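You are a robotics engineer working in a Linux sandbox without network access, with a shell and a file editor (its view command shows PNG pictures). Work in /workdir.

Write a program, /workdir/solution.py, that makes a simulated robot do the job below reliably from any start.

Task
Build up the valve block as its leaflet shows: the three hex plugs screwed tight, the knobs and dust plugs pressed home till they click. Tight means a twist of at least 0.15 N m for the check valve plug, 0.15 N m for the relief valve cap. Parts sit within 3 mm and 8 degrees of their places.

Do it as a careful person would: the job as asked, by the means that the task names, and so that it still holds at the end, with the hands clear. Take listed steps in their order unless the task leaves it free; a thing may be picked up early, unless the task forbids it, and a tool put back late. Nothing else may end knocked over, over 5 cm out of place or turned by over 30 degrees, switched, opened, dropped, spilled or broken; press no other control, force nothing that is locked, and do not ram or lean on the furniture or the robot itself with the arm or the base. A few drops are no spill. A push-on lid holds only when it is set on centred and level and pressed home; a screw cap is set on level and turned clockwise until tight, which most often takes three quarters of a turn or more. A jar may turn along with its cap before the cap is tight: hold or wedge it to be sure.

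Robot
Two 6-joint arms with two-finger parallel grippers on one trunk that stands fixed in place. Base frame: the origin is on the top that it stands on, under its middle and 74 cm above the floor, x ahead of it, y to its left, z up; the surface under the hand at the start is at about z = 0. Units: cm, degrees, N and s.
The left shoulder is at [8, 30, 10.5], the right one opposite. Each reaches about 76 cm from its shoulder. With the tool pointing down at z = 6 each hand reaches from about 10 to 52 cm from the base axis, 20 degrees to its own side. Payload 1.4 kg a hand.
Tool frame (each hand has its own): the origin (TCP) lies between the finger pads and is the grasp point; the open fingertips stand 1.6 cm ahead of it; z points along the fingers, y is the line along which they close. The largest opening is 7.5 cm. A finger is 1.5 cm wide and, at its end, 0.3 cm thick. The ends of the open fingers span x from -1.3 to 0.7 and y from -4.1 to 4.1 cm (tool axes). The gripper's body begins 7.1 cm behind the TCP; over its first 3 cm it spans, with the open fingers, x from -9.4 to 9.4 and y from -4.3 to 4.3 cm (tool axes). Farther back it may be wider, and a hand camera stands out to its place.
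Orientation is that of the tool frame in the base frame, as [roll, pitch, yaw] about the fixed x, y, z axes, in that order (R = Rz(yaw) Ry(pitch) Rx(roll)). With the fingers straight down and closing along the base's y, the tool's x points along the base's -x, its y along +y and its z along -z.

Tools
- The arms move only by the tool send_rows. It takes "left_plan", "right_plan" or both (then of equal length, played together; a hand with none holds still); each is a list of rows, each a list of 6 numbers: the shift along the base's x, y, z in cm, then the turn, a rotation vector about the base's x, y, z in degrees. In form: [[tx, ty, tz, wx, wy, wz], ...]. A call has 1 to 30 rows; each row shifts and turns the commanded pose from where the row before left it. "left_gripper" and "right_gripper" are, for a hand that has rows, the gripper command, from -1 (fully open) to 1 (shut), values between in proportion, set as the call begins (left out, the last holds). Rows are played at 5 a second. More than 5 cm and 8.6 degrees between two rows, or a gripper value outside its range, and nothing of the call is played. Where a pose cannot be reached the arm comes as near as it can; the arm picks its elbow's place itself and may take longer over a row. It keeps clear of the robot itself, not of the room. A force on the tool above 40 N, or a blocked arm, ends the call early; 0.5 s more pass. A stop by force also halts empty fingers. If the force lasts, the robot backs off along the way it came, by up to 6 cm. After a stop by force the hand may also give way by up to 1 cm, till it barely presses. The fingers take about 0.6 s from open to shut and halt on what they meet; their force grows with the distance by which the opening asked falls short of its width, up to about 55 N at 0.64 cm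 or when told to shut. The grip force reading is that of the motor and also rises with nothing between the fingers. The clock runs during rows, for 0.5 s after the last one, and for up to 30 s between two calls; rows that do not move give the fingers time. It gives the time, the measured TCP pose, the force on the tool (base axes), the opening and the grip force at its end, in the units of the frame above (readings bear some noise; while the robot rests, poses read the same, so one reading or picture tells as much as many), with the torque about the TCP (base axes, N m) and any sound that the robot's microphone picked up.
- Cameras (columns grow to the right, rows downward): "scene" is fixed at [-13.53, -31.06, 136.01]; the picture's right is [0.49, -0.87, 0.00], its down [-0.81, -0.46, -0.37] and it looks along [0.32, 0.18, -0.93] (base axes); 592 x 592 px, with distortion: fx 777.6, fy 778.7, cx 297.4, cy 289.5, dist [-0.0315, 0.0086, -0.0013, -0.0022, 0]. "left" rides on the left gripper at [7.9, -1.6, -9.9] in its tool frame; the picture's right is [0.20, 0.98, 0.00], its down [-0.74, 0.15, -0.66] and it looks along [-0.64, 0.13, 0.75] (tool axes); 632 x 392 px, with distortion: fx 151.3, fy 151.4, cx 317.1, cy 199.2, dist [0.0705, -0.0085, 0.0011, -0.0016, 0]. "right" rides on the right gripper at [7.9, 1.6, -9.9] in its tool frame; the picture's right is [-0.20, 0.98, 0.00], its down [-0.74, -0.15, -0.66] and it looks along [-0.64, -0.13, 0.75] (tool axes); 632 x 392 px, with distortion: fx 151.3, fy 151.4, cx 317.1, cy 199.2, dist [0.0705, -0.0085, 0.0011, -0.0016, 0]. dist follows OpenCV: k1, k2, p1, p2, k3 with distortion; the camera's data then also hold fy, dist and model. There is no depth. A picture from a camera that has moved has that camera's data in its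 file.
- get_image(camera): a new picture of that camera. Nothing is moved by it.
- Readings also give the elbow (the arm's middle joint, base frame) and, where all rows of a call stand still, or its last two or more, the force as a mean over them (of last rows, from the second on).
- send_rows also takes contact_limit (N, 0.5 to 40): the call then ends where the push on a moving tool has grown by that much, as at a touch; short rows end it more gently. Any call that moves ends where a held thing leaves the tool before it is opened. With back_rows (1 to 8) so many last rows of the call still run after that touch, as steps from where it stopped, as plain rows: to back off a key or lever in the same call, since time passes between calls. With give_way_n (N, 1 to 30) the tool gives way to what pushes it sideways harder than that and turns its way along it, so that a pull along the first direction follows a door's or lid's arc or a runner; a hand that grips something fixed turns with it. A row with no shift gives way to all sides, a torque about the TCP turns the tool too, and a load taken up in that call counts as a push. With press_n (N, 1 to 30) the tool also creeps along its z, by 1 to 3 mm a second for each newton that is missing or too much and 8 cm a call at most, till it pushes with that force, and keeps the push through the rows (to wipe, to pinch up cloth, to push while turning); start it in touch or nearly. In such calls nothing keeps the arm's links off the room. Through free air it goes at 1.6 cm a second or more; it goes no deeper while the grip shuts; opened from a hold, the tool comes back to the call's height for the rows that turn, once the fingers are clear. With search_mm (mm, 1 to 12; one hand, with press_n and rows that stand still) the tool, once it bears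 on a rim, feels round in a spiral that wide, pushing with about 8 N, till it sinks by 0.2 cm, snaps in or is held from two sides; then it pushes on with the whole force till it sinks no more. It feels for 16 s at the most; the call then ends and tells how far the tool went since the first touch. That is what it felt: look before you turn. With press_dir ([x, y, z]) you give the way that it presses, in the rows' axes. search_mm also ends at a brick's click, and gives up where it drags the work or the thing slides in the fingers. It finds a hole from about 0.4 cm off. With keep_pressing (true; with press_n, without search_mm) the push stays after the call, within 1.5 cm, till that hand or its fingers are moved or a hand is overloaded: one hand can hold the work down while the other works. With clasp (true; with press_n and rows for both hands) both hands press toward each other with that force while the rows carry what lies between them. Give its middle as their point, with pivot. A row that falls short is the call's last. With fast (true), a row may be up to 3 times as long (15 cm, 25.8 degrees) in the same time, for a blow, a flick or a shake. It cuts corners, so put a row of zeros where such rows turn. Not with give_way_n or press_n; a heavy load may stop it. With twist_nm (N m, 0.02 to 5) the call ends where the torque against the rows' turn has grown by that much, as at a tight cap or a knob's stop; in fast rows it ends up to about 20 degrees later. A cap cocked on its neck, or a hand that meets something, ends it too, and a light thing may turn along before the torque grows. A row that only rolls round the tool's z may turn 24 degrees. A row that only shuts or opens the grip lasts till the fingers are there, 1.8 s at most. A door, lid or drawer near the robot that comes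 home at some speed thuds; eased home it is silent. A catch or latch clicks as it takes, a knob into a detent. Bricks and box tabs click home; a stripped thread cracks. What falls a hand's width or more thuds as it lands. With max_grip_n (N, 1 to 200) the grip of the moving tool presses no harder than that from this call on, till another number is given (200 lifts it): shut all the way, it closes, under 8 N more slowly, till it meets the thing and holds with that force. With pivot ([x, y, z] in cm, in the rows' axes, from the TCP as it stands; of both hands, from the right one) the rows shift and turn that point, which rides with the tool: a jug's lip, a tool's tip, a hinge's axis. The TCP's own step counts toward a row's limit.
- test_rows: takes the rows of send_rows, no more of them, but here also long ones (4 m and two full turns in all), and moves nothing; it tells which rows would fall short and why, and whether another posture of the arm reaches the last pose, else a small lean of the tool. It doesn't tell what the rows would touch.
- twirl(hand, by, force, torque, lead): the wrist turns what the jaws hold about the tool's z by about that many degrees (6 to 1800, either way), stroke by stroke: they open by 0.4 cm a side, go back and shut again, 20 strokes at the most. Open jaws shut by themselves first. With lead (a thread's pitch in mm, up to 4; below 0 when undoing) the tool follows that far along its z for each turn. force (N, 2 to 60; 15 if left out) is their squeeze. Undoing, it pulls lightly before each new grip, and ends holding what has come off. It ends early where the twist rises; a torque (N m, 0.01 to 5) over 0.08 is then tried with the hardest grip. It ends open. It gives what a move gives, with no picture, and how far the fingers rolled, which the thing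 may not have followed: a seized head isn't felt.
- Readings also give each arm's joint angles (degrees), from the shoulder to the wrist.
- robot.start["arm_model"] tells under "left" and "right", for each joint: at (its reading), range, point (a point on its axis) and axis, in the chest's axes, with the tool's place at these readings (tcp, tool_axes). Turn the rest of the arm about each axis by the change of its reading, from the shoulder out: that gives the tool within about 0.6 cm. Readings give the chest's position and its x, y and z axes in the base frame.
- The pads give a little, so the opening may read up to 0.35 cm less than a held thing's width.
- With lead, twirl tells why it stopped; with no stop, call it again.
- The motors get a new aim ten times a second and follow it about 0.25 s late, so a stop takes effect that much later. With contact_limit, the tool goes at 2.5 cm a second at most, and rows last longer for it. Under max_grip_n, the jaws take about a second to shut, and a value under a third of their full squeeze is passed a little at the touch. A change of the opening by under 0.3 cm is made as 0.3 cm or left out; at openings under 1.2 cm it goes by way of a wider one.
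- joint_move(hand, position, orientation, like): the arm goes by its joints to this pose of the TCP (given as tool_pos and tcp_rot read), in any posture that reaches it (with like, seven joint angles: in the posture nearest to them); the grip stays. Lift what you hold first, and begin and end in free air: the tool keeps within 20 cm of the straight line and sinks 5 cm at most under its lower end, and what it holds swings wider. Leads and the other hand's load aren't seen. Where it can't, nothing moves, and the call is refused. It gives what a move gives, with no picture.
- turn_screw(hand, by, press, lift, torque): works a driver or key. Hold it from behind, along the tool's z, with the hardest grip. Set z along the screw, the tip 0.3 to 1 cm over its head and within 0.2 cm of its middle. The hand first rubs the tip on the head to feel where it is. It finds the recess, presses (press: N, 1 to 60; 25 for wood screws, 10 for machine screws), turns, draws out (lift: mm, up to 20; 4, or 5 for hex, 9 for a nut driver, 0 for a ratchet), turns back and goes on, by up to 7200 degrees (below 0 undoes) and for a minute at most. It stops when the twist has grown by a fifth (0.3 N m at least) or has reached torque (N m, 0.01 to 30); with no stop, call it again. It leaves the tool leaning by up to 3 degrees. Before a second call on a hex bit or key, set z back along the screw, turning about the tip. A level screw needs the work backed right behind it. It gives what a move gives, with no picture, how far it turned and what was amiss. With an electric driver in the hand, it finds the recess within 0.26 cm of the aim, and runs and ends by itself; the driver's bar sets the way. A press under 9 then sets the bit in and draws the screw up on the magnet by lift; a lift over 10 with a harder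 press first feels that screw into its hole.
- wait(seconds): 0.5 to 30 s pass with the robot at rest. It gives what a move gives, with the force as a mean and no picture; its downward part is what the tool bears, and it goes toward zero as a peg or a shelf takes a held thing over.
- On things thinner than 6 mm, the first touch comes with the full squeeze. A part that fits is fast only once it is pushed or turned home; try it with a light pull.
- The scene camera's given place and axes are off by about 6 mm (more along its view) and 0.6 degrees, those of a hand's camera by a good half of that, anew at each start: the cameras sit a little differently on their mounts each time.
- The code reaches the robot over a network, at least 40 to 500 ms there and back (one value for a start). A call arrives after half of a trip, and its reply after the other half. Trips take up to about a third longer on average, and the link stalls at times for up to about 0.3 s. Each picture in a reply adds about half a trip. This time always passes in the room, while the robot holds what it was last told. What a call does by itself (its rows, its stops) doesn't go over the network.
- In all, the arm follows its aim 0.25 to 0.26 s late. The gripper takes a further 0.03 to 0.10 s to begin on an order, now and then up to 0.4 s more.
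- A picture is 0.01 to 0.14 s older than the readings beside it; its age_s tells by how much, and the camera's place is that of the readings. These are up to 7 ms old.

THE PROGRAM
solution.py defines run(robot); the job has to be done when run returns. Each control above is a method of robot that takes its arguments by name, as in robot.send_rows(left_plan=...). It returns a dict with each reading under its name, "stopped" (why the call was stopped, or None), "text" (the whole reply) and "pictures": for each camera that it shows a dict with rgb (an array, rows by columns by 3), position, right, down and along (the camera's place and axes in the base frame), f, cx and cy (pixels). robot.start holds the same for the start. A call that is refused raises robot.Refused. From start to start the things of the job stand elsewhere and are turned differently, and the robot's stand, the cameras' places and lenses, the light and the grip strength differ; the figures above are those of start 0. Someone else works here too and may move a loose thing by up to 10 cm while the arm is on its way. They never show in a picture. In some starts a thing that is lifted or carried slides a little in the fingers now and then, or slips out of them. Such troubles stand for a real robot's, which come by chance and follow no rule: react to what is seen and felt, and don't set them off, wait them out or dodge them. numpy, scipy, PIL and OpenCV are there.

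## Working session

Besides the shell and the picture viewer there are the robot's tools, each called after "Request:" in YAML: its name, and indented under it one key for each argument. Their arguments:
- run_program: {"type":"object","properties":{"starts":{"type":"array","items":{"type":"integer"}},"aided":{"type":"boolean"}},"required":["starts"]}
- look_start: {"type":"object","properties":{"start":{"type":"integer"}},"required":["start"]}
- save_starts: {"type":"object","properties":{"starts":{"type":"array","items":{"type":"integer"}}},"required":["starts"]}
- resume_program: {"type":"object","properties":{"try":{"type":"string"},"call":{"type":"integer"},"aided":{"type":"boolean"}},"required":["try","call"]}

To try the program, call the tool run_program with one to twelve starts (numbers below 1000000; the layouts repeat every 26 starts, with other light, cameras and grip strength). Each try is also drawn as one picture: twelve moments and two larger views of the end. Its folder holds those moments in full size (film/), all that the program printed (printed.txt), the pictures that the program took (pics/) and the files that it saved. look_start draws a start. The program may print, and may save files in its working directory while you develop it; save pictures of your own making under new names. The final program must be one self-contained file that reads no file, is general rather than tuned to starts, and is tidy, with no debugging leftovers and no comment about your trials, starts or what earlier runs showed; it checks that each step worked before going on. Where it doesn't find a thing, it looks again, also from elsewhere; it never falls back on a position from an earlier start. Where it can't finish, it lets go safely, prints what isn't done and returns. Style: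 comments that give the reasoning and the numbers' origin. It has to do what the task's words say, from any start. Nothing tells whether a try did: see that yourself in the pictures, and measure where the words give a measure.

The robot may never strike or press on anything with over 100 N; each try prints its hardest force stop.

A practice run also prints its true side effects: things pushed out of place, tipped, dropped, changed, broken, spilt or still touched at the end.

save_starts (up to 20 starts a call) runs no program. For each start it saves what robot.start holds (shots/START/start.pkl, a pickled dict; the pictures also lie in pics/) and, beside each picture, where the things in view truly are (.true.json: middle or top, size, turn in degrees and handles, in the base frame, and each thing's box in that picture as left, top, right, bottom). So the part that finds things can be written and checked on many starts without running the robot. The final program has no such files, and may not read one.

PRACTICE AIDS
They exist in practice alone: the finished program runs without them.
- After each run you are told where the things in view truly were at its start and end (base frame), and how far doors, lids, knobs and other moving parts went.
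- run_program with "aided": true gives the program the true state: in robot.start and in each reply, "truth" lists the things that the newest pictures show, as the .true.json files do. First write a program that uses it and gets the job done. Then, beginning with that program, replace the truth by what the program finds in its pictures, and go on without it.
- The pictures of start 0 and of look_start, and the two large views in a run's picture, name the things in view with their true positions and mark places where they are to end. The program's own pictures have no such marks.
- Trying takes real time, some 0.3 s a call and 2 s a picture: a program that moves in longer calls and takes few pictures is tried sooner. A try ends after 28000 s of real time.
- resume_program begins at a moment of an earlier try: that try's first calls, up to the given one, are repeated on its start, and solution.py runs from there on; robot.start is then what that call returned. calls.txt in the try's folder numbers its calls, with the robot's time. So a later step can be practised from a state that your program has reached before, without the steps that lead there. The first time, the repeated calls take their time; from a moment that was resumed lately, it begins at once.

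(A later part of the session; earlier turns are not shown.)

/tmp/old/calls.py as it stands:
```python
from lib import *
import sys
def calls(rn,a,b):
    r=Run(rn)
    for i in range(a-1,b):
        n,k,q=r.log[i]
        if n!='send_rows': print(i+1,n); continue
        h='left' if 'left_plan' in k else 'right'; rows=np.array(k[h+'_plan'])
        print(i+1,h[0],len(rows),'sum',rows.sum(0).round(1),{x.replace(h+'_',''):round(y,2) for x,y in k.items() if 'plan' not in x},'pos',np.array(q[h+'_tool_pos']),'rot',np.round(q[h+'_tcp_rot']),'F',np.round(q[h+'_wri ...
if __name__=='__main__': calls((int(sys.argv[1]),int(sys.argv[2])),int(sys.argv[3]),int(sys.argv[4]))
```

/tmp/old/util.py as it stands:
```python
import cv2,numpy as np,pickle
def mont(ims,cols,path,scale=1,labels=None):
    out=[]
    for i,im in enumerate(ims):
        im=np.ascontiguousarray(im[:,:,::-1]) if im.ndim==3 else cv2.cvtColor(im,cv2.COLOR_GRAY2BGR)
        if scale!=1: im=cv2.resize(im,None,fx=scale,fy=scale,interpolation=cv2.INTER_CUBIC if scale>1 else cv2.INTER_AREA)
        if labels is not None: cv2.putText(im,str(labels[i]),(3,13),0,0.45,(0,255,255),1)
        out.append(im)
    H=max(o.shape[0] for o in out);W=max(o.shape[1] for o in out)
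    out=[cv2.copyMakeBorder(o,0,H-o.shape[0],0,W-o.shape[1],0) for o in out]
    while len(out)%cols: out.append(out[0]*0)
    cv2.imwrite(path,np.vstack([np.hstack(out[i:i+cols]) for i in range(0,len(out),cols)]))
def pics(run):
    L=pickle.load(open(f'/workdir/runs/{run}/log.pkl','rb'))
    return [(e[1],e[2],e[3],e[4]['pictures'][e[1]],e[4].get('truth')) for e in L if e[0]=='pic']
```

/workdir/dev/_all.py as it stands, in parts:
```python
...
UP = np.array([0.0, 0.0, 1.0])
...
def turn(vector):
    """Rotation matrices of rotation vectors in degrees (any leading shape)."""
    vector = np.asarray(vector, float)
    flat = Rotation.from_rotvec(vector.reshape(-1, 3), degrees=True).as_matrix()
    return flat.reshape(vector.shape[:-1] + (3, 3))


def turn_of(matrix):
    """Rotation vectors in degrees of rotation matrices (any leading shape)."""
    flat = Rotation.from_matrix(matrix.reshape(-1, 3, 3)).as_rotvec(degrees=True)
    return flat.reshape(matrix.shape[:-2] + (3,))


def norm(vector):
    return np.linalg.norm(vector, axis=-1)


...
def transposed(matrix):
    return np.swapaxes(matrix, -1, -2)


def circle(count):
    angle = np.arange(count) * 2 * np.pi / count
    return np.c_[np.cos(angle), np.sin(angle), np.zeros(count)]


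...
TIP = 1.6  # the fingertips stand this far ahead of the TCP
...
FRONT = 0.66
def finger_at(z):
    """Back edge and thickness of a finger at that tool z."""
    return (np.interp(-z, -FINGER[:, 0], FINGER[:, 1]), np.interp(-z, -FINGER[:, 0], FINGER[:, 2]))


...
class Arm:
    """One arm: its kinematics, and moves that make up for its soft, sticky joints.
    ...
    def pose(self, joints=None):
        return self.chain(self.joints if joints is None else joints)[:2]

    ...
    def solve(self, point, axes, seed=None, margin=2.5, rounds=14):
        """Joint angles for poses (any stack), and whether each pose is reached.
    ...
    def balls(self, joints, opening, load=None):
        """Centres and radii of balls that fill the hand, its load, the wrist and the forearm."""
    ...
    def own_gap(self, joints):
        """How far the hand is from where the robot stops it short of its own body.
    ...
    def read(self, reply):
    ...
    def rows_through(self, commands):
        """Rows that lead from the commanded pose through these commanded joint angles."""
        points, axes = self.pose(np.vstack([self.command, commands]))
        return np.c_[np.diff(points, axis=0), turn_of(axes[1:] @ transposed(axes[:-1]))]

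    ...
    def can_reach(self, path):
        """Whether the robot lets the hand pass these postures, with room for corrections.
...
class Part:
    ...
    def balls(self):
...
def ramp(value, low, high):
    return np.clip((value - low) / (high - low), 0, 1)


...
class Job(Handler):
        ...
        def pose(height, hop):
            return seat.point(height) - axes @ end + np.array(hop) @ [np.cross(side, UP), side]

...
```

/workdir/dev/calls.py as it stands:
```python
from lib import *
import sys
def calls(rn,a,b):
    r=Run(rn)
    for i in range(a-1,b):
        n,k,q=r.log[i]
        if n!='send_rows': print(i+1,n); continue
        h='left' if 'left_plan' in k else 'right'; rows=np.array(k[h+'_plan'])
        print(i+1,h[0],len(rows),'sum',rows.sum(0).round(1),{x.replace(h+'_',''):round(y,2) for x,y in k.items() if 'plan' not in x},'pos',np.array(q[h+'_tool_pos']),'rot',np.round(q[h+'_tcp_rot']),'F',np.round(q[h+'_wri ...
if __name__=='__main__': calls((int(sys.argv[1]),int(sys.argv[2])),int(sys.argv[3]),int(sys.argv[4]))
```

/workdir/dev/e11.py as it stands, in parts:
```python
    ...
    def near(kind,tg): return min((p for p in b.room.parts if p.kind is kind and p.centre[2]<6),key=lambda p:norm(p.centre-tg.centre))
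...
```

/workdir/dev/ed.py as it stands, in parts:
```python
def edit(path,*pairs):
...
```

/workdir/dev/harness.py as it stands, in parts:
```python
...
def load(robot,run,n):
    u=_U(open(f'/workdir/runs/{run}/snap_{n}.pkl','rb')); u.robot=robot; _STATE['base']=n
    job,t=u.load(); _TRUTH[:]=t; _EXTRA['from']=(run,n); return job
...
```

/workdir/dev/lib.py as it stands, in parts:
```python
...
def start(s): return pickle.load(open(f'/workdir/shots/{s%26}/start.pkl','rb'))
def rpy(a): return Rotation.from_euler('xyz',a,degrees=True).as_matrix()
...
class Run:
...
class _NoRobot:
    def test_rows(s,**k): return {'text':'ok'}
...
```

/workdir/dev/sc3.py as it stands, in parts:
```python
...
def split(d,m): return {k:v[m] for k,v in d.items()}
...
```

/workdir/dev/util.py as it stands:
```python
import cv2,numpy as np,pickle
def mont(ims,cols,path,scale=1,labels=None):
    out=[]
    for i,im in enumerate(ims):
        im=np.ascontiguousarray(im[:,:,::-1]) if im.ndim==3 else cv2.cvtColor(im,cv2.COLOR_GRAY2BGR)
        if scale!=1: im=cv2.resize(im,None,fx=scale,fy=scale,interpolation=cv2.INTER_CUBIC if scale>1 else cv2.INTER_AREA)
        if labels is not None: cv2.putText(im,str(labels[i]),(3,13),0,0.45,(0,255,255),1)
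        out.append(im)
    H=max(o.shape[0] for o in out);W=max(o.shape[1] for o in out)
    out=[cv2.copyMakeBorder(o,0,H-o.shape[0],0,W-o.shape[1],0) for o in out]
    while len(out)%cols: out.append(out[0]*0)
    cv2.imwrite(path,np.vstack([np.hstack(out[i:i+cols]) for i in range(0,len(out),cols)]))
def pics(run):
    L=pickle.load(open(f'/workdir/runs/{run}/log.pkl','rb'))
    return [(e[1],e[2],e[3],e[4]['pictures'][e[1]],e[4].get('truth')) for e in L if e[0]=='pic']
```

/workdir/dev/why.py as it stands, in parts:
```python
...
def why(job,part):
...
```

```bash
cd /workdir/dev; export OMP_NUM_THREADS=1; cat > trk.py <<'E'
from lib import *
import sys
def track(rn):
    """offset (cm, deg) of the tracked command from the one that the joints' trail suggests, after long free moves"""
    r=Run(rn); out={h:[] for h in r.arms}; C={}; Q={}
    for h,a in r.arms.items():
        a.shift=np.zeros(3); a.offsets=np.zeros(6); C[h]=[np.array(r.start[h+'_tool_pos']),rpy(r.start[h+'_tcp_rot'])]; Q[h]=a.raw.copy()
    for i,(n,k,q) in enumerate(r.log):
        if n!='send_rows': continue
        for h,a in r.arms.items():
            if h+'_plan' not in k: continue
            R=np.array(k[h+'_plan']); P=[C[h]]
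            for row in R: P.append([P[-1][0]+row[:3],turn(row[3:])@P[-1][1]])
            C[h]=P[-1]; a.read(q)
            if q['stopped']: C[h]=[np.array(q[h+'_tool_pos']),rpy(q[h+'_tcp_rot'])]; continue
            if len(R)>5 and not np.any(R[-2:]) and np.abs(R[:,:3]).sum()>2.2 and abs(a.force[2])<3.5:
                c=a.solve(*C[h],a.raw,margin=-20,rounds=5)[0]; m=np.flatnonzero(R.any(1))[-1]
                b=a.solve(*P[max(m-1,0)],c,margin=-20,rounds=8)[0]
                s=np.clip((c-b)/0.8,-1,1); p,A=a.pose(a.raw+s*Arm.PLAY)
                out[h].append((i+1,*(C[h][0]-p),*turn_of(C[h][1]@A.T)))
    return r,{h:np.array(v) for h,v in out.items()}
def jumps(v,w=5):
    x=v[:,1:4]; d=np.array([norm(np.median(x[i:i+w],0)-np.median(x[i-w:i],0)) if w<=i<=len(x)-w else 0 for i in range(len(x))]); J=[]
    while d.max()>0.55:
        i=d.argmax(); J.append((int(v[i-1,0]),int(v[i,0]),(np.median(v[i:i+w,1:],0)-np.median(v[i-w:i,1:],0)).round(1).tolist())); d[max(i-w,0):i+w]=0
    return sorted(J)
if __name__=='__main__':
  for s in map(int,sys.argv[2:]):
    r,o=track((int(sys.argv[1]),s))
    for h,v in o.items(): print(s,h,'first',np.median(v[:12,1:],0).round(1),'last',np.median(v[-12:,1:],0).round(1),'sd',np.diff(v[:,1:4],axis=0).std(0).round(2),[(a,b,c[:3]) for a,b,c in jumps(v,8)])
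E
python trk.py 32 157 160 161 164 166 168 170 171 178 180
```

```text
157 left first [ 0.1  0.   0.2  0.1 -0.2 -0. ] last [ 0.  -0.   0.1  0.3  0.  -1.3] sd [0.21 0.23 0.42] []
157 right first [ 0.2  0.1  0.2  0.2 -0.1 -0.1] last [-0.   0.2  0.1  0.3 -0.3 -0.7] sd [0.21 0.22 0.44] []
160 left first [ 0.1 -0.1  0.1 -0.2 -0.3  0.1] last [ 0.1 -0.1  0.1 -0.1 -0.2  0.1] sd [0.23 0.21 0.55] []
160 right first [ 0.1  0.   0.  -0.  -0.   0. ] last [ 0.1  0.1 -0.1  0.1 -0.2 -0.9] sd [0.2  0.18 0.39] [(161, 164, [0.1, -0.0, -0.7]), (454, 464, [0.2, 0.0, 0.5])]
161 left first [ 0.2 -0.1  0.1 -0.2 -0.3  0. ] last [ 0.  -0.2  0.1 -0.1 -0.2 -0. ] sd [0.19 0.19 0.41] [(79, 89, [-0.1, -0.2, 0.6]), (151, 157, [0.0, -0.0, -0.6])]
161 right first [ 0.  -0.   0.   0.2 -0.1 -0. ] last [ 0.1  0.1 -0.1  0.4 -0.4 -0.2] sd [0.19 0.19 0.29] []
164 left first [ 0.1 -0.1 -0.  -0.2 -0.2  0.1] last [-0.2  0.7 -0.7 -0.5  0.7  1.6] sd [0.23 1.57 0.5 ] [(346, 351, [0.1, 0.0, -2.2]), (401, 402, [-0.9, 0.5, 1.5]), (724, 725, [0.5, 0.1, -0.2])]
164 right first [ 0.1  0.   0.  -0.   0.  -0.1] last [ 0.5  0.3 -0.4 -0.   0.1 -0.1] sd [0.22 0.23 0.32] [(85, 124, [0.0, 0.2, 0.5]), (632, 652, [0.8, 0.3, -0.2])]
166 left first [ 0.  -0.1  0.1 -0.2 -0.1 -0. ] last [-0.  -0.1 -0.3 -0.1 -0.1  0.5] sd [0.18 0.18 0.5 ] [(421, 425, [-0.2, -0.2, -0.5])]
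166 right first [ 0.1 -0.   0.1  0.2 -0.1 -0.1] last [ 0.2  0.   0.1  0.1 -0.2 -0.3] sd [0.18 0.19 0.32] []
168 left first [ 0.2 -0.1  0.2 -0.1 -0.2  0. ] last [ 0.6  0.2 -1.7 -1.2 -0.5 -0. ] sd [0.21 0.18 0.4 ] [(307, 352, [0.4, 0.3, -2.0])]
168 right first [ 0.1 -0.   0.1  0.2 -0.3 -0.1] last [-0.1 -0.  -0.1  0.3 -0.3 -0.5] sd [0.18 0.19 0.26] [(144, 145, [-0.0, -0.1, -0.6])]
170 left first [ 0.1 -0.1  0.1 -0.1  0.   0.2] last [-0.1 -0.   0.2 -0.1 -0.2  0.1] sd [0.22 0.19 0.4 ] []
170 right first [ 0.1  0.   0.  -0.1  0.  -0. ] last [ 0.1 -0.  -0.1 -0.2  0.2 -0.2] sd [0.22 0.22 0.34] []
171 left first [ 0.2  0.   0.  -0.  -0.   0.1] last [ 0.1 -0.1 -0.   0.  -0.1  0.4] sd [0.23 0.24 0.5 ] []
171 right first [ 0.1  0.   0.   0.1 -0.2  0.1] last [ 0.   0.1  0.1  0.1 -0.3 -0.8] sd [0.2  0.2  0.44] []
178 left first [ 0.  -0.1 -0.  -0.1 -0.3  0. ] last [-0.2 -0.2  0.3 -0.5 -0.6  0.2] sd [0.19 0.19 0.43] []
178 right first [ 0.1  0.   0.1  0.1 -0.1 -0.1] last [-0.   0.1  0.3  0.1 -0.8 -1.2] sd [0.19 0.2  0.38] []
180 left first [ 0.1  0.   0.  -0.1 -0.2 -0.1] last [-0.1 -0.   0.1 -0.  -0.3 -0.1] sd [0.25 0.24 0.44] []
180 right first [ 0.  -0.   0.1  0.1 -0.2 -0.1] last [ 0.2 -0.1 -0.   0.2 -0.  -0.2] sd [0.28 0.29 0.53] []
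```

```bash
cd /workdir/dev; export OMP_NUM_THREADS=1; python - <<'E'
from lib import *
r=Run((32,168))
for i in (314,332,333,334,335,342,343,344): print(i,np.array(r.log[i-1][1]['left_plan']).round(3).tolist()[:2],r.log[i-1][2]['time'],r.log[i-1][2]['left_wrist_force'],r.log[i-1][2].get('left_mean force'))
E
python calls.py 32 164 632 653 | cut -c1-175
```

```text
314 [[0.0, -0.0, 0.0, 0.0, 0.0, 0.0], [0.0, 0.0, 0.0, 0.0, 0.0, 0.0]] 570.6 [-2.4, -2.8, 7.0] [-2.33, -2.28, 6.8]
332 [[0.038, 0.007, 0.017, 0.213, 0.041, -0.505], [0.0, 0.0, 0.0, 0.0, 0.0, 0.0]] 597.4 [-3.4, -2.9, 10.9] [-2.82, -3.34, 10.79]
333 [[0.0, -0.0, 0.0, 0.0, 0.0, 0.0], [0.0, 0.0, 0.0, 0.0, 0.0, 0.0]] 598.8 [-2.2, -3.4, 9.6] [-2.73, -3.35, 11.01]
334 [[0.0, -0.0, 0.0, 0.0, 0.0, 0.0], [0.0, 0.0, 0.0, 0.0, 0.0, 0.0]] 600.3 [-2.6, -3.5, 9.9] [-2.56, -2.88, 10.38]
335 [[0.0, -0.0, 0.0, 0.0, 0.0, 0.0], [0.0, 0.0, 0.0, 0.0, 0.0, 0.0]] 601.7 [-2.8, -3.9, 10.2] [-2.74, -2.89, 10.09]
342 [[-0.056, -0.082, -1.42, 1.848, 0.391, -0.126], [0.03, 0.177, -0.291, 0.316, 0.194, 0.128]] 612.3 [-3.5, -3.9, 11.7] [-3.45, -3.56, 10.9]
343 [[-0.038, -0.006, -0.017, -0.213, -0.041, 0.505], [0.0, 0.0, 0.0, 0.0, 0.0, 0.0]] 614.3 [-1.0, 0.0, 1.0] [-1.05, 0.58, 0.62]
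344 [[0.569, 0.292, 0.057, 1.062, -1.75, -0.325], [0.0, 0.0, 0.0, 0.0, 0.0, 0.0]] 615.7 [-1.1, -0.3, 0.8] [-1.09, -0.44, 1.11]
632 r 10 sum [ -0.3  -0.4   0.    0.9   0.3 -30. ] {'twist_nm': 0.3} pos [23.48 -9.65  9.13] rot [ 179.    3. -164.] F [3. 1. 2.] w 3.41  
633 r 10 sum [  0.1  -0.    0.    0.8   0.9 -30. ] {'twist_nm': 0.3} pos [23.59 -9.7   9.13] rot [178.   2. 166.] F [2. 1. 1.] w 3.41  
634 r 10 sum [  0.1  -0.1   0.    0.8   0.9 -30. ] {'twist_nm': 0.3} pos [23.48 -9.65  9.2 ] rot [177.   1. 136.] F [2. 2. 1.] w 3.32  
635 r 4 sum [0. 0. 0. 0. 0. 0.] {'gripper': -0.23} pos [23.49 -9.84  9.22] rot [178.   0. 136.] F [1. 2. 1.] w 4.62  
636 r 12 sum [ 0.   0.5  0.1 -2.3 -2.  62.1] {'max_grip_n': 200} pos [23.06 -9.75  9.27] rot [ 179.    2. -166.] F [-1. -2. -0.] w 4.62  
637 r 14 sum [-0.6 -0.1 -0.1 -0.1 -2.1 60. ] {} pos [22.94 -9.74  9.17] rot [-179.    2. -105.] F [2. 2. 2.] w 4.62  
638 r 17 sum [ 0.  -0.5  0.1 -2.5 -2.5 59.9] {} pos [23.08 -9.95  9.4 ] rot [-177.    1.  -44.] F [2. 2. 1.] w 4.62  
639 r 4 sum [ 0.5  1.   0.1  0.8 -0.4 -0.5] {} pos [23.01 -9.84  9.36] rot [-177.    1.  -44.] F [-0. -2. -0.] w 4.62  
640 r 4 sum [ 0.3 -0.5 -0.  -0.6  0.4 -1. ] {} pos [23.13 -9.94  9.36] rot [-177.    1.  -44.] F [-2. -1. -1.] w 4.62  
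641 r 4 sum [-0.1  0.2 -0.2 -0.4  0.2  0.5] {} pos [23.06 -9.83  9.13] rot [-178.    0.  -44.] F [-1. -2. -1.] w 4.62  
642 r 4 sum [ 0.1 -0.2 -0.   0.2 -1.  -0. ] {} pos [23.17 -9.79  9.15] rot [-178.    0.  -44.] F [ 0. -0.  0.] w 4.62  
643 r 7 sum [0. 0. 0. 0. 0. 0.] {'gripper': 1.0, 'max_grip_n': 20} pos [23.16 -9.8   9.14] rot [-178.    0.  -44.] F [-2. -0.  1.] w 3.29  
644 r 10 sum [  0.    0.1  -0.1   0.9   2.  -31. ] {'twist_nm': 0.3} pos [23.15 -9.64  9.08] rot [-178.    2.  -73.] F [-1. -3. -0.] w 2.98  
645 r 4 sum [-0.   0.1  0.1  0.2  0.1 -0.4] {} pos [23.15 -9.62  9.09] rot [-178.    2.  -73.] F [ 0. -1. -0.] w 2.98  
646 r 4 sum [ 0.2 -0.1  0.  -0.4 -0.6 -2. ] {} pos [23.16 -9.65  9.09] rot [-178.    2.  -75.] F [-1. -1.  0.] w 2.98  
647 r 4 sum [-0.2 -0.2  0.  -0.5  0.4 -2. ] {} pos [23.14 -9.67  9.09] rot [-178.    2.  -77.] F [ 0. -2.  1.] w 2.98  
648 r 4 sum [ 0.   0.  -0.   0.1  0.  -2. ] {} pos [23.15 -9.67  9.09] rot [-178.    2.  -79.] F [ 0. -1.  1.] w 2.98  
649 r 4 sum [-0.2  0.1 -0.   0.5  0.7 -2. ] {} pos [23.13 -9.64  9.07] rot [-178.    2.  -80.] F [-0. -1. -0.] w 2.98  
650 r 4 sum [ 0.  0. -0.  0.  0. -2.] {} pos [23.13 -9.62  9.07] rot [-178.    2.  -82.] F [-1. -2.  1.] w 3.01  
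651 r 4 sum [0. 0. 0. 0. 0. 0.] {'gripper': -0.23} pos [22.96 -9.82  9.12] rot [-179.    2.  -85.] F [-1. -2. -1.] w 4.59  
652 r 6 sum [-0.4 -0.1  3.3  1.2 -0.9  0.9] {'max_grip_n': 200} pos [ 22.7  -10.04  11.7 ] rot [-179.    2.  -85.] F [-0.  0. -2.] w 4.59  
653 get_image
```

```bash
cd /workdir/dev; python zoom.py 32 168 "[67,68,69,70]"; cat zoom.py
```

```text
from lib import *
import sys
def zoom(rn,ns,cols=6,k=2.0,box=(115,235,265,375)):
    r=Run(rn); mont([cv2.resize(r.rgb(n)[box[0]:box[1],box[2]:box[3]],None,fx=k,fy=k,interpolation=cv2.INTER_CUBIC) for n in ns if n<=len(r.files)],cols,'../v/a.png',1,ns)
if __name__=='__main__': zoom((int(sys.argv[1]),int(sys.argv[2])),eval(sys.argv[3]))
```

```bash
cd /workdir; grep -n "hand_balls\|tips_beyond\|can_reach\|\.failures\|Grip(" src/*.py dev/job.py | cut -c1-150; cat dev/ed.py; cat src/55_find.py
```

```text
src/20_arm.py:26:def hand_balls(opening, side):
src/20_arm.py:160:        local = hand_balls(opening, self.side)
src/20_arm.py:422:    def can_reach(self, path):
src/70_handle.py:13:def tips_beyond(axes, way):
src/70_handle.py:40:            kind.hem + tips_beyond(axes, -part.axis), kind.length + 0.1), kind.length / 2)
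src/70_handle.py:42:    pinch[..., 2] = np.maximum(pinch[..., 2], floor + 0.15 + tips_beyond(axes, -UP))
src/70_handle.py:57:        self.failures = []  # the grips that did not work
src/70_handle.py:80:        return next((i for i in order[:25] if arm.can_reach(joints[i, ::-1])), None)
src/70_handle.py:135:            for failed in self.failures:
src/70_handle.py:152:                    if arm.can_reach(joints[::-1]):
src/70_handle.py:154:                        return Grip(arm, point, axes, joints, opening, direct, left)
src/70_handle.py:311:                if arm.can_reach(joints[i, ::-1]):
src/70_handle.py:418:                self.failures.append(grip)
src/70_handle.py:420:                self.failures.pop()
src/80_job.py:188:            if arm.can_reach([joints[0, 1], *joints[::2, 0]]):
def edit(path,*pairs):
    path=path if path.startswith('/') else __import__('glob').glob('/workdir/src/'+path+'*')[0]
    s=open(path).read()
    for p in pairs:
        if len(p)==2:
            a,b=p; assert s.count(a)==1,(path,a,s.count(a)); s=s.replace(a,b)
        else:
            a,z,b=p; assert s.count(a)==1,(path,a,s.count(a)); i=s.index(a); j=s.index(z,i+1) if z else len(s); s=s[:i]+b+s[j:]
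    open(path,'w').write(s)
# ---------------------------------------------------------------------------------------------
# Finding the trays, the leaflet and the loose parts
# ---------------------------------------------------------------------------------------------

GREYS = ("steel", "black", "rubber")
SPOOL_HOLE = np.array([8.7, 0.0, 0.0])  # in a tray's frame
PEGS = [np.array([x, y, 0.0]) for x in (-8.7, 2.9) for y in (6.2, -6.2)]


def alike(first, second):
    """Whether two colours can be taken for each other."""
    return first == second or {first, second} <= set(GREYS)


def best_of(find):
    return max(find.values(), key=lambda part: part.gain)


def bench_tint(views, block):
    """The bare bench's hue in one camera's views, taken before and behind the block."""
    spots = block.point([[x, y, -TOP] for x in (-15, -13, -11, 10, 12, 14) for y in range(-14, 15, 2)])
    samples = []
    for view in views:
        pixels = view.pixel(spots[view.holds(spots)])
        samples.append(lookup(log_colours(view.rgb), pixels[lookup(view.hidden, pixels) == 0]))
    return np.median(np.vstack(samples), axis=0)[:2]


class Plan:
    """A colour map of all views, laid on a level plane and seen from above."""

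    STEP = 0.4

    def __init__(self, room, views, colour, height):
        self.corner = np.array([4.0, room.block.origin[1] - 50])
        x, y = np.meshgrid(np.arange(0, 58, self.STEP), np.arange(0, 120, self.STEP))
        points = np.stack([x + self.corner[0], y + self.corner[1], np.full(x.shape, height)], -1)
        total, self.weight = np.zeros(x.shape), np.zeros(x.shape)
        for view in views:
            way = points - view.eye
            pixels = view.pixel(points)
            seen = view.holds(points) & (lookup(view.hidden, pixels) == 0) & ~meets_box(
                view.eye, unit(way), norm(way), room.block.origin * [1, 1, 0], room.block.axes,
                np.r_[BLOCK_HALF, TOP] + 0.3)
            weight = seen * (way[..., 2] * 400 / norm(way) ** 3) ** 2
            total += weight * lookup(colour_map(view, colour), pixels)
            self.weight += weight
        self.values = total / (self.weight + 1e-9)

    def best_fit(self, points, signs, low, high, headings):
        """The place and heading at which the map is high at some points and low at the others."""
        signed = np.where(self.weight > 0.003, self.values - 0.5, 0).astype(np.float32)
        first, last = ((np.array(end) - self.corner) / self.STEP for end in (low, high))
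        best = (-np.inf,)
        for heading in headings:
            cells = np.round((points @ turn([0, 0, heading]).T)[:, :2] / self.STEP).astype(int)
            half = np.abs(cells).max(0)
            kernel = np.zeros(2 * half[::-1] + 1, np.float32)
            np.add.at(kernel, tuple((cells + half).T[::-1]), signs)
            score = cv2.filter2D(signed, -1, kernel, borderType=cv2.BORDER_CONSTANT)
            score = score[int(first[1]):int(last[1]), int(first[0]):int(last[0])]
            cell = np.array(np.unravel_index(score.argmax(), score.shape)[::-1]) + first.astype(int)
            best = max(best, (score.max() / len(points), *(cell * self.STEP + self.corner), heading))
        return best[1:]


def tray_outline(half):
    outline = Outline()
    for side in (0, 1):
        normal, along = np.eye(3)[side], np.eye(3)[1 - side]
        run = np.linspace(-1, 1, 30)[:, None] * (half[1 - side] - 0.6) * along + TRAY_TOP * UP
        for sign in (-1, 1):
            outline.add(run + sign * half[side] * normal, along, sign * normal, "wood")
    return outline


def fit_tray(views, half, place):
    """A tray as a box, its edges fitted to all views from a rough place (x, y, heading)."""
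    outline, place = tray_outline(half), np.array(place, float)

    def posed(trial):
        return outline.posed(np.r_[trial[:2], 0], turn([0, 0, trial[2]]))

    for reach in (6, 3, 2):
        now, edges = posed(place), []
        for view in views:
            found, normal, contrast = now.search(view, reach)
            use = (view.holds(now.points) & (lookup(view.hidden, found) == 0) & (contrast > 0.06)
                   & (norm(now.points - view.eye) < 36))
            if use.any():
                edges.append((view, use, found[use], normal[use]))

        def misfit(trial):
            points = posed(trial).points
            return np.concatenate([(trial - place) * 0.3] + [
                ((view.pixel(points[use]) - found) * normal).sum(1)
                for view, use, found, normal in edges])

        place = least_squares(misfit, place, loss="cauchy", f_scale=reach / 3).x
    return np.r_[place[:2], 0], turn([0, 0, place[2]]), half


def find_furniture(room, views):
    """Puts the three trays and the two leaflets into the room."""
    y = room.block.origin[1]
    wood, trays = Plan(room, views, "wood", TRAY_TOP), []
    for half, low, high in ((TRAY_HALF, 15, 36), (TRAY_HALF, -40, -15), (KIT_HALF, 46, 62)):
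        outline = tray_outline(half)
        gaps = np.array([-2.0, -1.2, -0.4, 0.4, 1.2, 2.0])
        points = outline.points + gaps[:, None, None] * outline.outward
        place = wood.best_fit(points.reshape(-1, 3), np.repeat(-np.sign(gaps), len(outline.points)),
                              (18, y + low), (44, y + high), np.arange(-24, 25, 2))
        trays.append(fit_tray(views, half, place))
    room.trays, (middle, axes, half) = trays[:2], trays[2]
    # The other kit's parts are low along its near side, with tall shafts farther off.
    room.kit = [trays[2], (middle, axes, np.r_[half[:2] - 0.7, 4.0]),
                (middle + axes @ [0, 7, 0], axes, np.array([half[0], 6.0, 10.5]))]
    gaps = np.array([-2.0, -1.2, -0.4, 0.4, 1.2, 2.0])
    foot = np.array([[gap, side, 0] for gap in gaps for side in np.linspace(-20.5, 20.5, 60)])
    place = Plan(room, views, "pale", 0.0).best_fit(foot, np.sign(foot[:, 0]), (38, y - 14),
                                                    (58, y + 14), np.arange(-16, 17, 1))
    room.leaflets = [room.board(*place, 22.0), room.board(middle[0] + 15, middle[1] + 22, 0, 26.0)]
    room.surveyed = True


class Finder:
    """Keeps the room's list of loose parts true to the pictures.

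    A find is a spot where something lies, with the best reading of it for each kind it may be.
    """

    def __init__(self, room):
        self.room = room
        self.finds = []
        self.loose = {kind: kind.count for kind in KINDS}
        self.blanks = []  # spots at which the fingers have got nothing
        self.emptied = []  # spots from which a perched part has been taken

    def blanks_at(self, part):
        return sum(norm(part.centre - spot) < 1.5 for spot in self.blanks)

    def share_out(self):
        """Gives the kinds that are still loose to the finds that they fit best."""
        slots = [kind for kind, count in self.loose.items() for _ in range(count)]
        worth = np.array([[find[kind].gain * find[kind].match if kind in find else 0
                           for kind in slots] for find in self.finds])
        worth = worth.reshape(len(self.finds), len(slots))
        for row, find in zip(worth, self.finds):
            row *= 0.5 ** self.blanks_at(best_of(find))
        self.room.parts = [self.finds[i][slots[j]] for i, j
                           in zip(*linear_sum_assignment(worth, maximize=True)) if worth[i, j] > 0]

    def patches(self, views, centre, level, colour, half, most=3, skip=None):
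        """Cuts of the views that show a place best, with what cannot be told there blanked."""
        grey = colour in GREYS and level < TOP - 0.5
        probes = centre + np.vstack([np.zeros(3), 0.7 * circle(6)])
        worth = []
        for view in views:
            way = centre - view.eye
            if norm(way) < 40 and view.holds(centre, 3):
                clear = 1 - self.room.unclear(view, probes, level, grey).mean()
                if clear > 0.5:
                    worth.append((clear / norm(way), view))
        patches = []
        for _, view in sorted(worth, key=lambda pair: -pair[0])[:most]:
            patch = Patch(view, centre, half, 0.12)
            coarse = self.room.unclear(view, patch.points[::2, ::2], level, grey)
            patch.known *= 1 - cv2.resize(coarse.astype(np.float32), patch.known.shape)
            for part in self.room.parts + self.room.tall():
                way = part.centre - view.eye
                near = norm(np.cross(unit(way), patch.ray)) * patch.range < half + part.kind.length
                if part is not skip and near and (alike(part.kind.colour, colour)
                                                  or norm(way) < patch.range):
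                    patch.hide(part)
            patches.append(patch)
        return patches

    def identify(self, views, spot, level, kinds, skip=None):
        """For each of these kinds that may lie at a spot, the pose that fits the views best."""
        half = max(np.hypot(kind.length / 2, kind.radius) for kind in kinds) + 0.6
        patches = self.patches(views, np.r_[spot[:2], level + 1.1], level, kinds[0].colour, half,
                               skip=skip)
        find, shifts = {}, square(1.0, 0.1)
        # Parts mostly stand upright, so in far views any other pose has to fit clearly better.
        handicap = 0.98 if sum(patch.range < 21 for patch in patches) > 2 else 0.93

        def ranked(kind, axes, patches):
            parts = [best_place(patches, Part(kind, np.r_[spot[:2], level + kind.depth(axis)], axis),
                                shifts) for axis in axes]
            return sorted(parts, key=lambda part: -part.gain * (part.axis[2] > 0.99 or handicap))

        for kind in kinds if patches else ():
            likely = [part.axis for part in ranked(kind, kind.resting_axes(), patches[:2])[:6]]
            part, *rivals = ranked(kind, likely + [UP] * (0 in kind.rests), patches)
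            if abs(part.axis[2]) < 0.99:
                part = ranked(kind, turn(np.outer(range(-15, 16, 5), UP)) @ part.axis, patches)[0]
            part.doubtful = any(rival.gain > 0.87 * part.gain for rival in rivals
                                if abs(rival.axis[2] - part.axis[2]) > 0.1)
            find[kind] = part
        best = max([part.gain for part in find.values()], default=0)
        return {kind: part for kind, part in find.items()
                if part.gain > 0.6 * best and part.match > 0.2}

    def locate(self, views, part, reach=1.0, most=3):
        """A part whose height and axis are known, at the level shift that fits the views best."""
        half = np.hypot(part.kind.length / 2, part.kind.radius) + 0.3
        patches = self.patches(views, part.centre, self.room.level(part.centre), part.kind.colour,
                               half, most, part)
        if not patches:
            return Part(part.kind, part.centre, part.axis)
        return best_place(patches, part, square(reach, reach / 15))

    def shows(self, view, part):
        """Whether nothing keeps a view from showing a part that lies there."""
        return bool(self.patches([view], part.centre, self.room.level(part.centre),
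                                 part.kind.colour, 0.0, skip=part))

    def missing(self, kind):
        """How many loose parts of a kind have not been found."""
        return self.loose[kind] - sum(part.kind is kind for part in self.room.parts)

    def forget(self, part):
        self.finds = [find for find in self.finds if part not in find.values()]
        self.share_out()

    def find_hole(self, knob, views):
        """Tips a knob to where a view shows its hole, the only mark on it; tells if one does.

        The hole is darker than the flat round it by over 0.65, other spots by 0.35 at most.
        """
        level, options = self.room.level(knob.centre), [(0.48, None)]
        aside = square(0.9, 0.05)[:, :2]
        aside = aside[norm(aside) < 0.92]
        for patch in self.patches(views, knob.centre, level, "black", 2.0, 4, knob):
            middle = best_place([patch], knob, square(0.8, 0.1)).at(KNOB.waist)
            light = log_colours(patch.cut(patch.view.rgb))[..., 2]
            ways = aside @ patch.plane - np.sqrt(1 - norm(aside) ** 2)[:, None] * patch.ray
            first = unit(np.cross(ways, patch.plane[0]))
            spokes = circle(8)[:, :2] @ np.stack([first, np.cross(ways, first)], 1)
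            hole, flat = (sample(light, patch.project(middle + KNOB.waist * ways[:, None] + radius
                                                      * spokes)) for radius in (0.2, 0.68))
            depth = np.sort(flat, 1)[:, :3].mean(1) - hole.mean(1)
            if patch.range < 28:
                options.append((depth.max(), -ways[depth.argmax()]))
        axis = max(options, key=lambda option: option[0])[1]
        if axis is not None:
            knob.tip(axis)
            if not knob.perched:
                knob.centre[2], knob.perched = level + KNOB.depth(axis), True
        return axis is not None

    def recheck(self, part, views):
        """What fresh views make of a known part: the part anew, or None where it is gone.

        It is placed as the first view shows it. One view alone can only put it in doubt.
        """
        old = next(find for find in self.finds if part in find.values())
        level, known = self.room.level(part.centre), views + part.views
        if part.perched:
            found = self.locate(views, part)
            found.perched = True
            find = {part.kind: found} if found.seen else {}
        else:
            kinds = [kind for kind in self.wanted() if alike(kind.colour, part.kind.colour)]
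            kinds = list(dict.fromkeys([part.kind] + kinds))
            find = self.identify(views, part.centre, level, kinds, part)
            if find and norm((best_of(find).centre - part.centre)[:2]) < 0.8 and part.views:
                find = self.identify(known, part.centre, level, kinds, part)
            else:
                known = views
        # A spool mirrors its tray so well that only the fingers can tell that it is gone.
        hidden = part.kind is SPOOL and part.perched and self.blanks_at(part) < 2
        if not find and (len(views) == 1 or hidden):
            part.doubtful = True
            return part
        self.finds = [other for other in self.finds if other is not old] + [find] * bool(find)
        self.share_out()
        for fresh in find.values():
            if fresh in self.room.parts:
                if fresh.kind is KNOB:
                    fresh.doubtful = not self.find_hole(fresh, known)
                found = self.locate(views[:1], fresh, 0.6)
                fresh.centre = found.centre if found.seen else fresh.centre
                return fresh
        return None

    def in_hand(self, arm, view, reach=0.7):
        """The held part as the hand's own camera shows it; the pads leave it little freedom."""
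        held, kind = arm.load, arm.load.kind
        patch = Patch(arm.in_tool(view), held.centre, np.hypot(kind.length / 2, kind.radius), 0.08)
        patch.known *= 1 - patch.cut(np.float32(hand_mask(arm, arm.width, 1)))
        level = np.linalg.inv(arm.pose()[1])
        shifts = square(reach, 0.03)
        if kind not in RINGS:  # between the pads it cannot be off to the side
            shifts = np.outer(np.arange(-reach, reach + 0.01, 0.02), level @ unit(np.cross(
                arm.pose()[1][:, 1], UP)))
        else:
            shifts = shifts @ level.T
        return best_place([patch], held, shifts)

    def sticks_out(self, view, kind, bore, radius):
        """Whether a part's colour shows round a bore's opening, and not only down in it."""
        for patch in self.patches([view], bore, TOP, kind.colour, 1.5):
            rim = bore + (radius + 0.25) * circle(20)
            outside = patch.known * (1 - patch.shrunk(patch.paint(patch.canvas(), rim, 100)))
            return (patch.cut(colour_map(view, kind.colour)) * outside > 0.55).sum() > 25
        return False

    def seeds(self, view, levels):
        """Spots (colour, place, level) at which the view shows something of a part's size."""
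        for colour in ("red", "blue", "green", "yellow", "black", "steel"):
            mask = ((colour_map(view, colour) > 0.55) & (view.hidden == 0)).astype(np.uint8)
            _, _, stats, centres = cv2.connectedComponentsWithStats(mask)
            for area, pixel in zip(stats[1:, cv2.CC_STAT_AREA], centres[1:]):
                if not 8 <= area < 4000:
                    continue
                rays = view.ray(pixel + np.array([[0, 0], [1, 0], [0, 1]]))
                solid = norm(np.cross(rays[1] - rays[0], rays[2] - rays[0]))
                for level in levels:
                    spot = view.ground(pixel, level + 1.1)
                    size = area * solid * norm(spot - view.eye) ** 2
                    if (0.35 < size < 18 and norm(spot - view.eye) < 36 and spot[0] > -2
                            and abs(self.room.level(spot) - level) < 1 and not self.off_limits(spot)
                            and not self.room.unclear(view, spot[None], level, colour in GREYS)[0]):
                        yield colour, spot, self.room.level(spot)

    def off_limits(self, spot):
        return any(box_distance(spot * [1, 1, 0], *box) < 0
                   for box in self.room.kit[:1] + self.room.leaflets)

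    def explained(self, view, colour, spot):
        """Whether a known find of that colour lies on the view's ray through a spot."""
        ray = unit(spot - view.eye)
        for part in [best_of(find) for find in self.finds] + self.room.fitted:
            aside = norm(np.cross(part.balls()[:, :3] - view.eye, ray)).min()
            if alike(part.kind.colour, colour) and aside < part.kind.radius + 0.2:
                return True
        return False

    def wanted(self):
        """The kinds that may lie about. Spools and O-rings leave their trays only by accident."""
        return [kind for kind in KINDS if self.loose[kind] > sum(
            part.kind is kind and part.perched and not self.blanks_at(part)
            for part in self.room.parts)]

    def discover(self, views, levels=(0.0, TRAY_TOP), wanted=None):
        """Adds the things that the views show and the list does not hold yet."""
        wanted, tried = wanted or self.wanted(), []
        for view in views:
            for colour, spot, level in self.seeds(view, levels):
                kinds = [kind for kind in wanted if alike(kind.colour, colour)]
                if kinds and not self.explained(view, colour, spot) and not any(
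                        norm(spot - entry[2]) < 0.7 and alike(colour, entry[1]) for entry in tried):
                    tried.append((view, colour, spot, self.identify(views, spot, level, kinds)))
        tried = [entry for entry in tried if entry[3]]
        tried.sort(key=lambda entry: -best_of(entry[3]).gain * best_of(entry[3]).match)
        for view, colour, spot, find in tried:
            if not self.explained(view, colour, spot) and all(
                    norm(best_of(find).centre - best_of(other).centre) > 1.2
                    for other in self.finds):
                self.finds.append(find)
        self.share_out()

    def look_in_trays(self, views, thorough):
        """Spools stand in a hole of their tray, and O-rings hang on its pegs.

        After a thorough look, a spool counts as there even unseen: it is too tall to overlook.
        """
        places = [(SPOOL, SPOOL_HOLE, 0.6)] + [(kind, peg, 2.6) for peg in PEGS for kind in RINGS]
        for (middle, axes, _), (kind, place, foot) in product(self.room.trays, places):
            part = Part(kind, middle + axes @ place + (foot + kind.length / 2) * UP)
            if any(norm(part.centre - spot) < 1.5 for spot in self.emptied + [
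                    find[kind].centre for find in self.finds if kind in find]):
                continue
            found = self.locate(views, part, 0.8) if kind in self.wanted() else part
            if found.match > max(kind.least, 0.15):
                part = found
            elif kind is SPOOL and thorough:
                part.gain = part.match = 0.15
            if part.match:
                part.perched = True
                self.finds.append({kind: part})
        self.share_out()
```

```bash
cd /workdir/dev
python - <<'E'
from ed import edit
edit('10',("from itertools import product\n","from functools import cache\nfrom itertools import product\n"),
("def sample(image",'''def ramp(value, low, high):
    return np.clip((value - low) / (high - low), 0, 1)


def sample(image'''))
edit('40',('''def ramp(value, low, high):
    return np.clip((value - low) / (high - low), 0, 1)


''',''))
edit('20',
('def hand_balls(opening, side):','class Arm','''@cache
def hand_balls(side):
    """Balls that fill the shut hand: x, y, z, radius, and the share of the opening added to y.

    The fingertips touch 0.15 cm before they seem to. Away from them the balls are padded, as
    the hand's lean is known less well there.
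    """
    fingers = []
    for z in (TIP, 1.1, 0.4, -0.3, -1.1, -2.0, -3.0, -4.2, -5.6):
        back, thick = finger_at(z)
        radius = max(thick / 2, 0.15)
        count = int(np.clip((FRONT - back) / (0.5 + radius), 2, 5)) + 1
        for x, sign in product(np.linspace(FRONT - radius, back + radius, count), (-1, 1)):
            fingers.append([x, sign * radius, z, radius + 0.04 * (TIP - z), sign / 2])
    body = [[x, y, -8.0, 1.7] for x in (-0.4, -3.0, -5.8, -8.4) for y in (-3.5, 0, 3.5)]
    body += [[-4.4, 0, -11.5, 3.5], [-4.4, 0, -15.0, 3.5], [-8.0, 0, -9.8, 2.2]]
    body += [[7.9, -1.6 * side, -10.5, 2.1], [4.8, -1.1 * side, -11.2, 1.2],
             [2.0, -0.6 * side, -11.4, 1.2]]  # the camera and its stalk
    return np.array(fingers + [ball + [0] for ball in body])


'''),
('''        local = hand_balls(opening, self.side)
        if load is not None:
            local = np.vstack([local, load.balls()])
        centres = point[..., None, :] + local[:, :3] @ transposed(axes)
''','''        local = hand_balls(self.side)
        if load is not None:
            local = np.vstack([local, np.pad(load.balls(), [(0, 0), (0, 1)])])
        spread = np.multiply.outer(opening, local[:, 4:]) * axes[..., None, :, 1]
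        centres = point[..., None, :] + local[:, :3] @ transposed(axes) + spread
'''),
('''        if np.abs(path[-1] - path[0]).max() > 8:  # what was learnt here says little about there
''','''        far = np.abs(path[-1] - path[0]).max() > 8
        if far:  # what was learnt here says little about there
'''),
('''        if short or free and norm(self.force) > self.FRICTION:
            return norm(self.pose()[0] - self.pose(goal)[0]) < 0.5
''','''        if short:  # the robot has taken its command back to what it can reach
            self.command = np.clip(self.command, self.motors - self.PLAY, self.motors + self.PLAY)
        if short or free and norm(self.force) > self.FRICTION:
            return norm(self.pose()[0] - self.pose(goal)[0]) < 0.5
        if free and far and rest:
            self.check_command(heading * (np.abs(goal - start) > 2))
'''),
('''    def learn(self, heading, moved):''','''    def check_command(self, heading):
        """Sets the reckoned command right by how the joints trail it after a long move.

        Rows are only steps, and under load the robot may ease its command without telling.
        Up to 0.6 cm of a mismatch is more likely the ripple of the joints' friction.
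        """
        trail = self.command - self.motors
        excess = trail - np.where(heading, heading * self.PLAY, trail.clip(-self.PLAY, self.PLAY))
        mismatch = norm(self.pose(self.command)[0] - self.pose(self.command - excess)[0])
        self.command = self.command - excess * (0.12 + 0.78 * ramp(mismatch, 0.6, 1.3))

    def learn(self, heading, moved):'''),
('    def can_reach(self, path):',None,'''    def can_reach(self, path, slack=0.6, sink=0.6):
        """Whether the robot lets the hand pass these postures, with room round the last one.

        It knows best where it would meet its own body, so it is asked wherever that is near.
        """
        path = np.asarray(path)
        point, axes = self.pose(path[-1])
        around = self.solve(point + slack * circle(4) - sink * UP, axes, path[-1], margin=0)[0]
        path = np.vstack([path, around])
        if self.own_gap(path).min() > 1.6:
            return True
        way_there = np.linspace(self.joints, path[0], 6)[1:-1]
        rows = self.rows_through(np.vstack([way_there, path]) - self.offsets)
        text = self.robot.test_rows(**{self.hand + "_plan": rows.round(3).tolist()})["text"]
        short = re.findall(r"\\d+", text.split("(")[0]) if "fall short" in text else []
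        return all(int(row) <= len(way_there) for row in short)
'''))
E
python - <<'E'
from lib import *
for s in (160,161,157,164):
    r=Run((32,s)); from collections import Counter; c=Counter()
    for n,k,q in r.log:
        if n=='test_rows':
            t=q['text']; rows=re.findall(r"\d+", t.split("(")[0]) if 'fall short' in t else []
            c[(len(list(k.values())[0]),' '.join(rows))]+=1
    print(s,c.most_common(9))
E
```

```text
160 [((10, '9'), 136), ((10, '4 5 6 7 8 9 10'), 18), ((10, '3 4 5 6 7 8 9 10'), 12), ((10, '1 2 3 4 5 6 7 8 9 10'), 10), ((10, ''), 8), ((10, '6 8 9 10'), 4), ((10, '2 3 4 5 6 7 8'), 4), ((10, '5 6 8 9'), 4), ((10, '5 6 8 9 10'), 4)]
161 [((10, ''), 10), ((10, '5 6 7 8 9 10'), 6), ((10, '3 4 5 6 7 8 9 10'), 4)]
157 [((10, ''), 7)]
164 [((10, ''), 14), ((10, '2 3 4 5 6 7 8 9 10'), 2), ((10, '9'), 1)]
```

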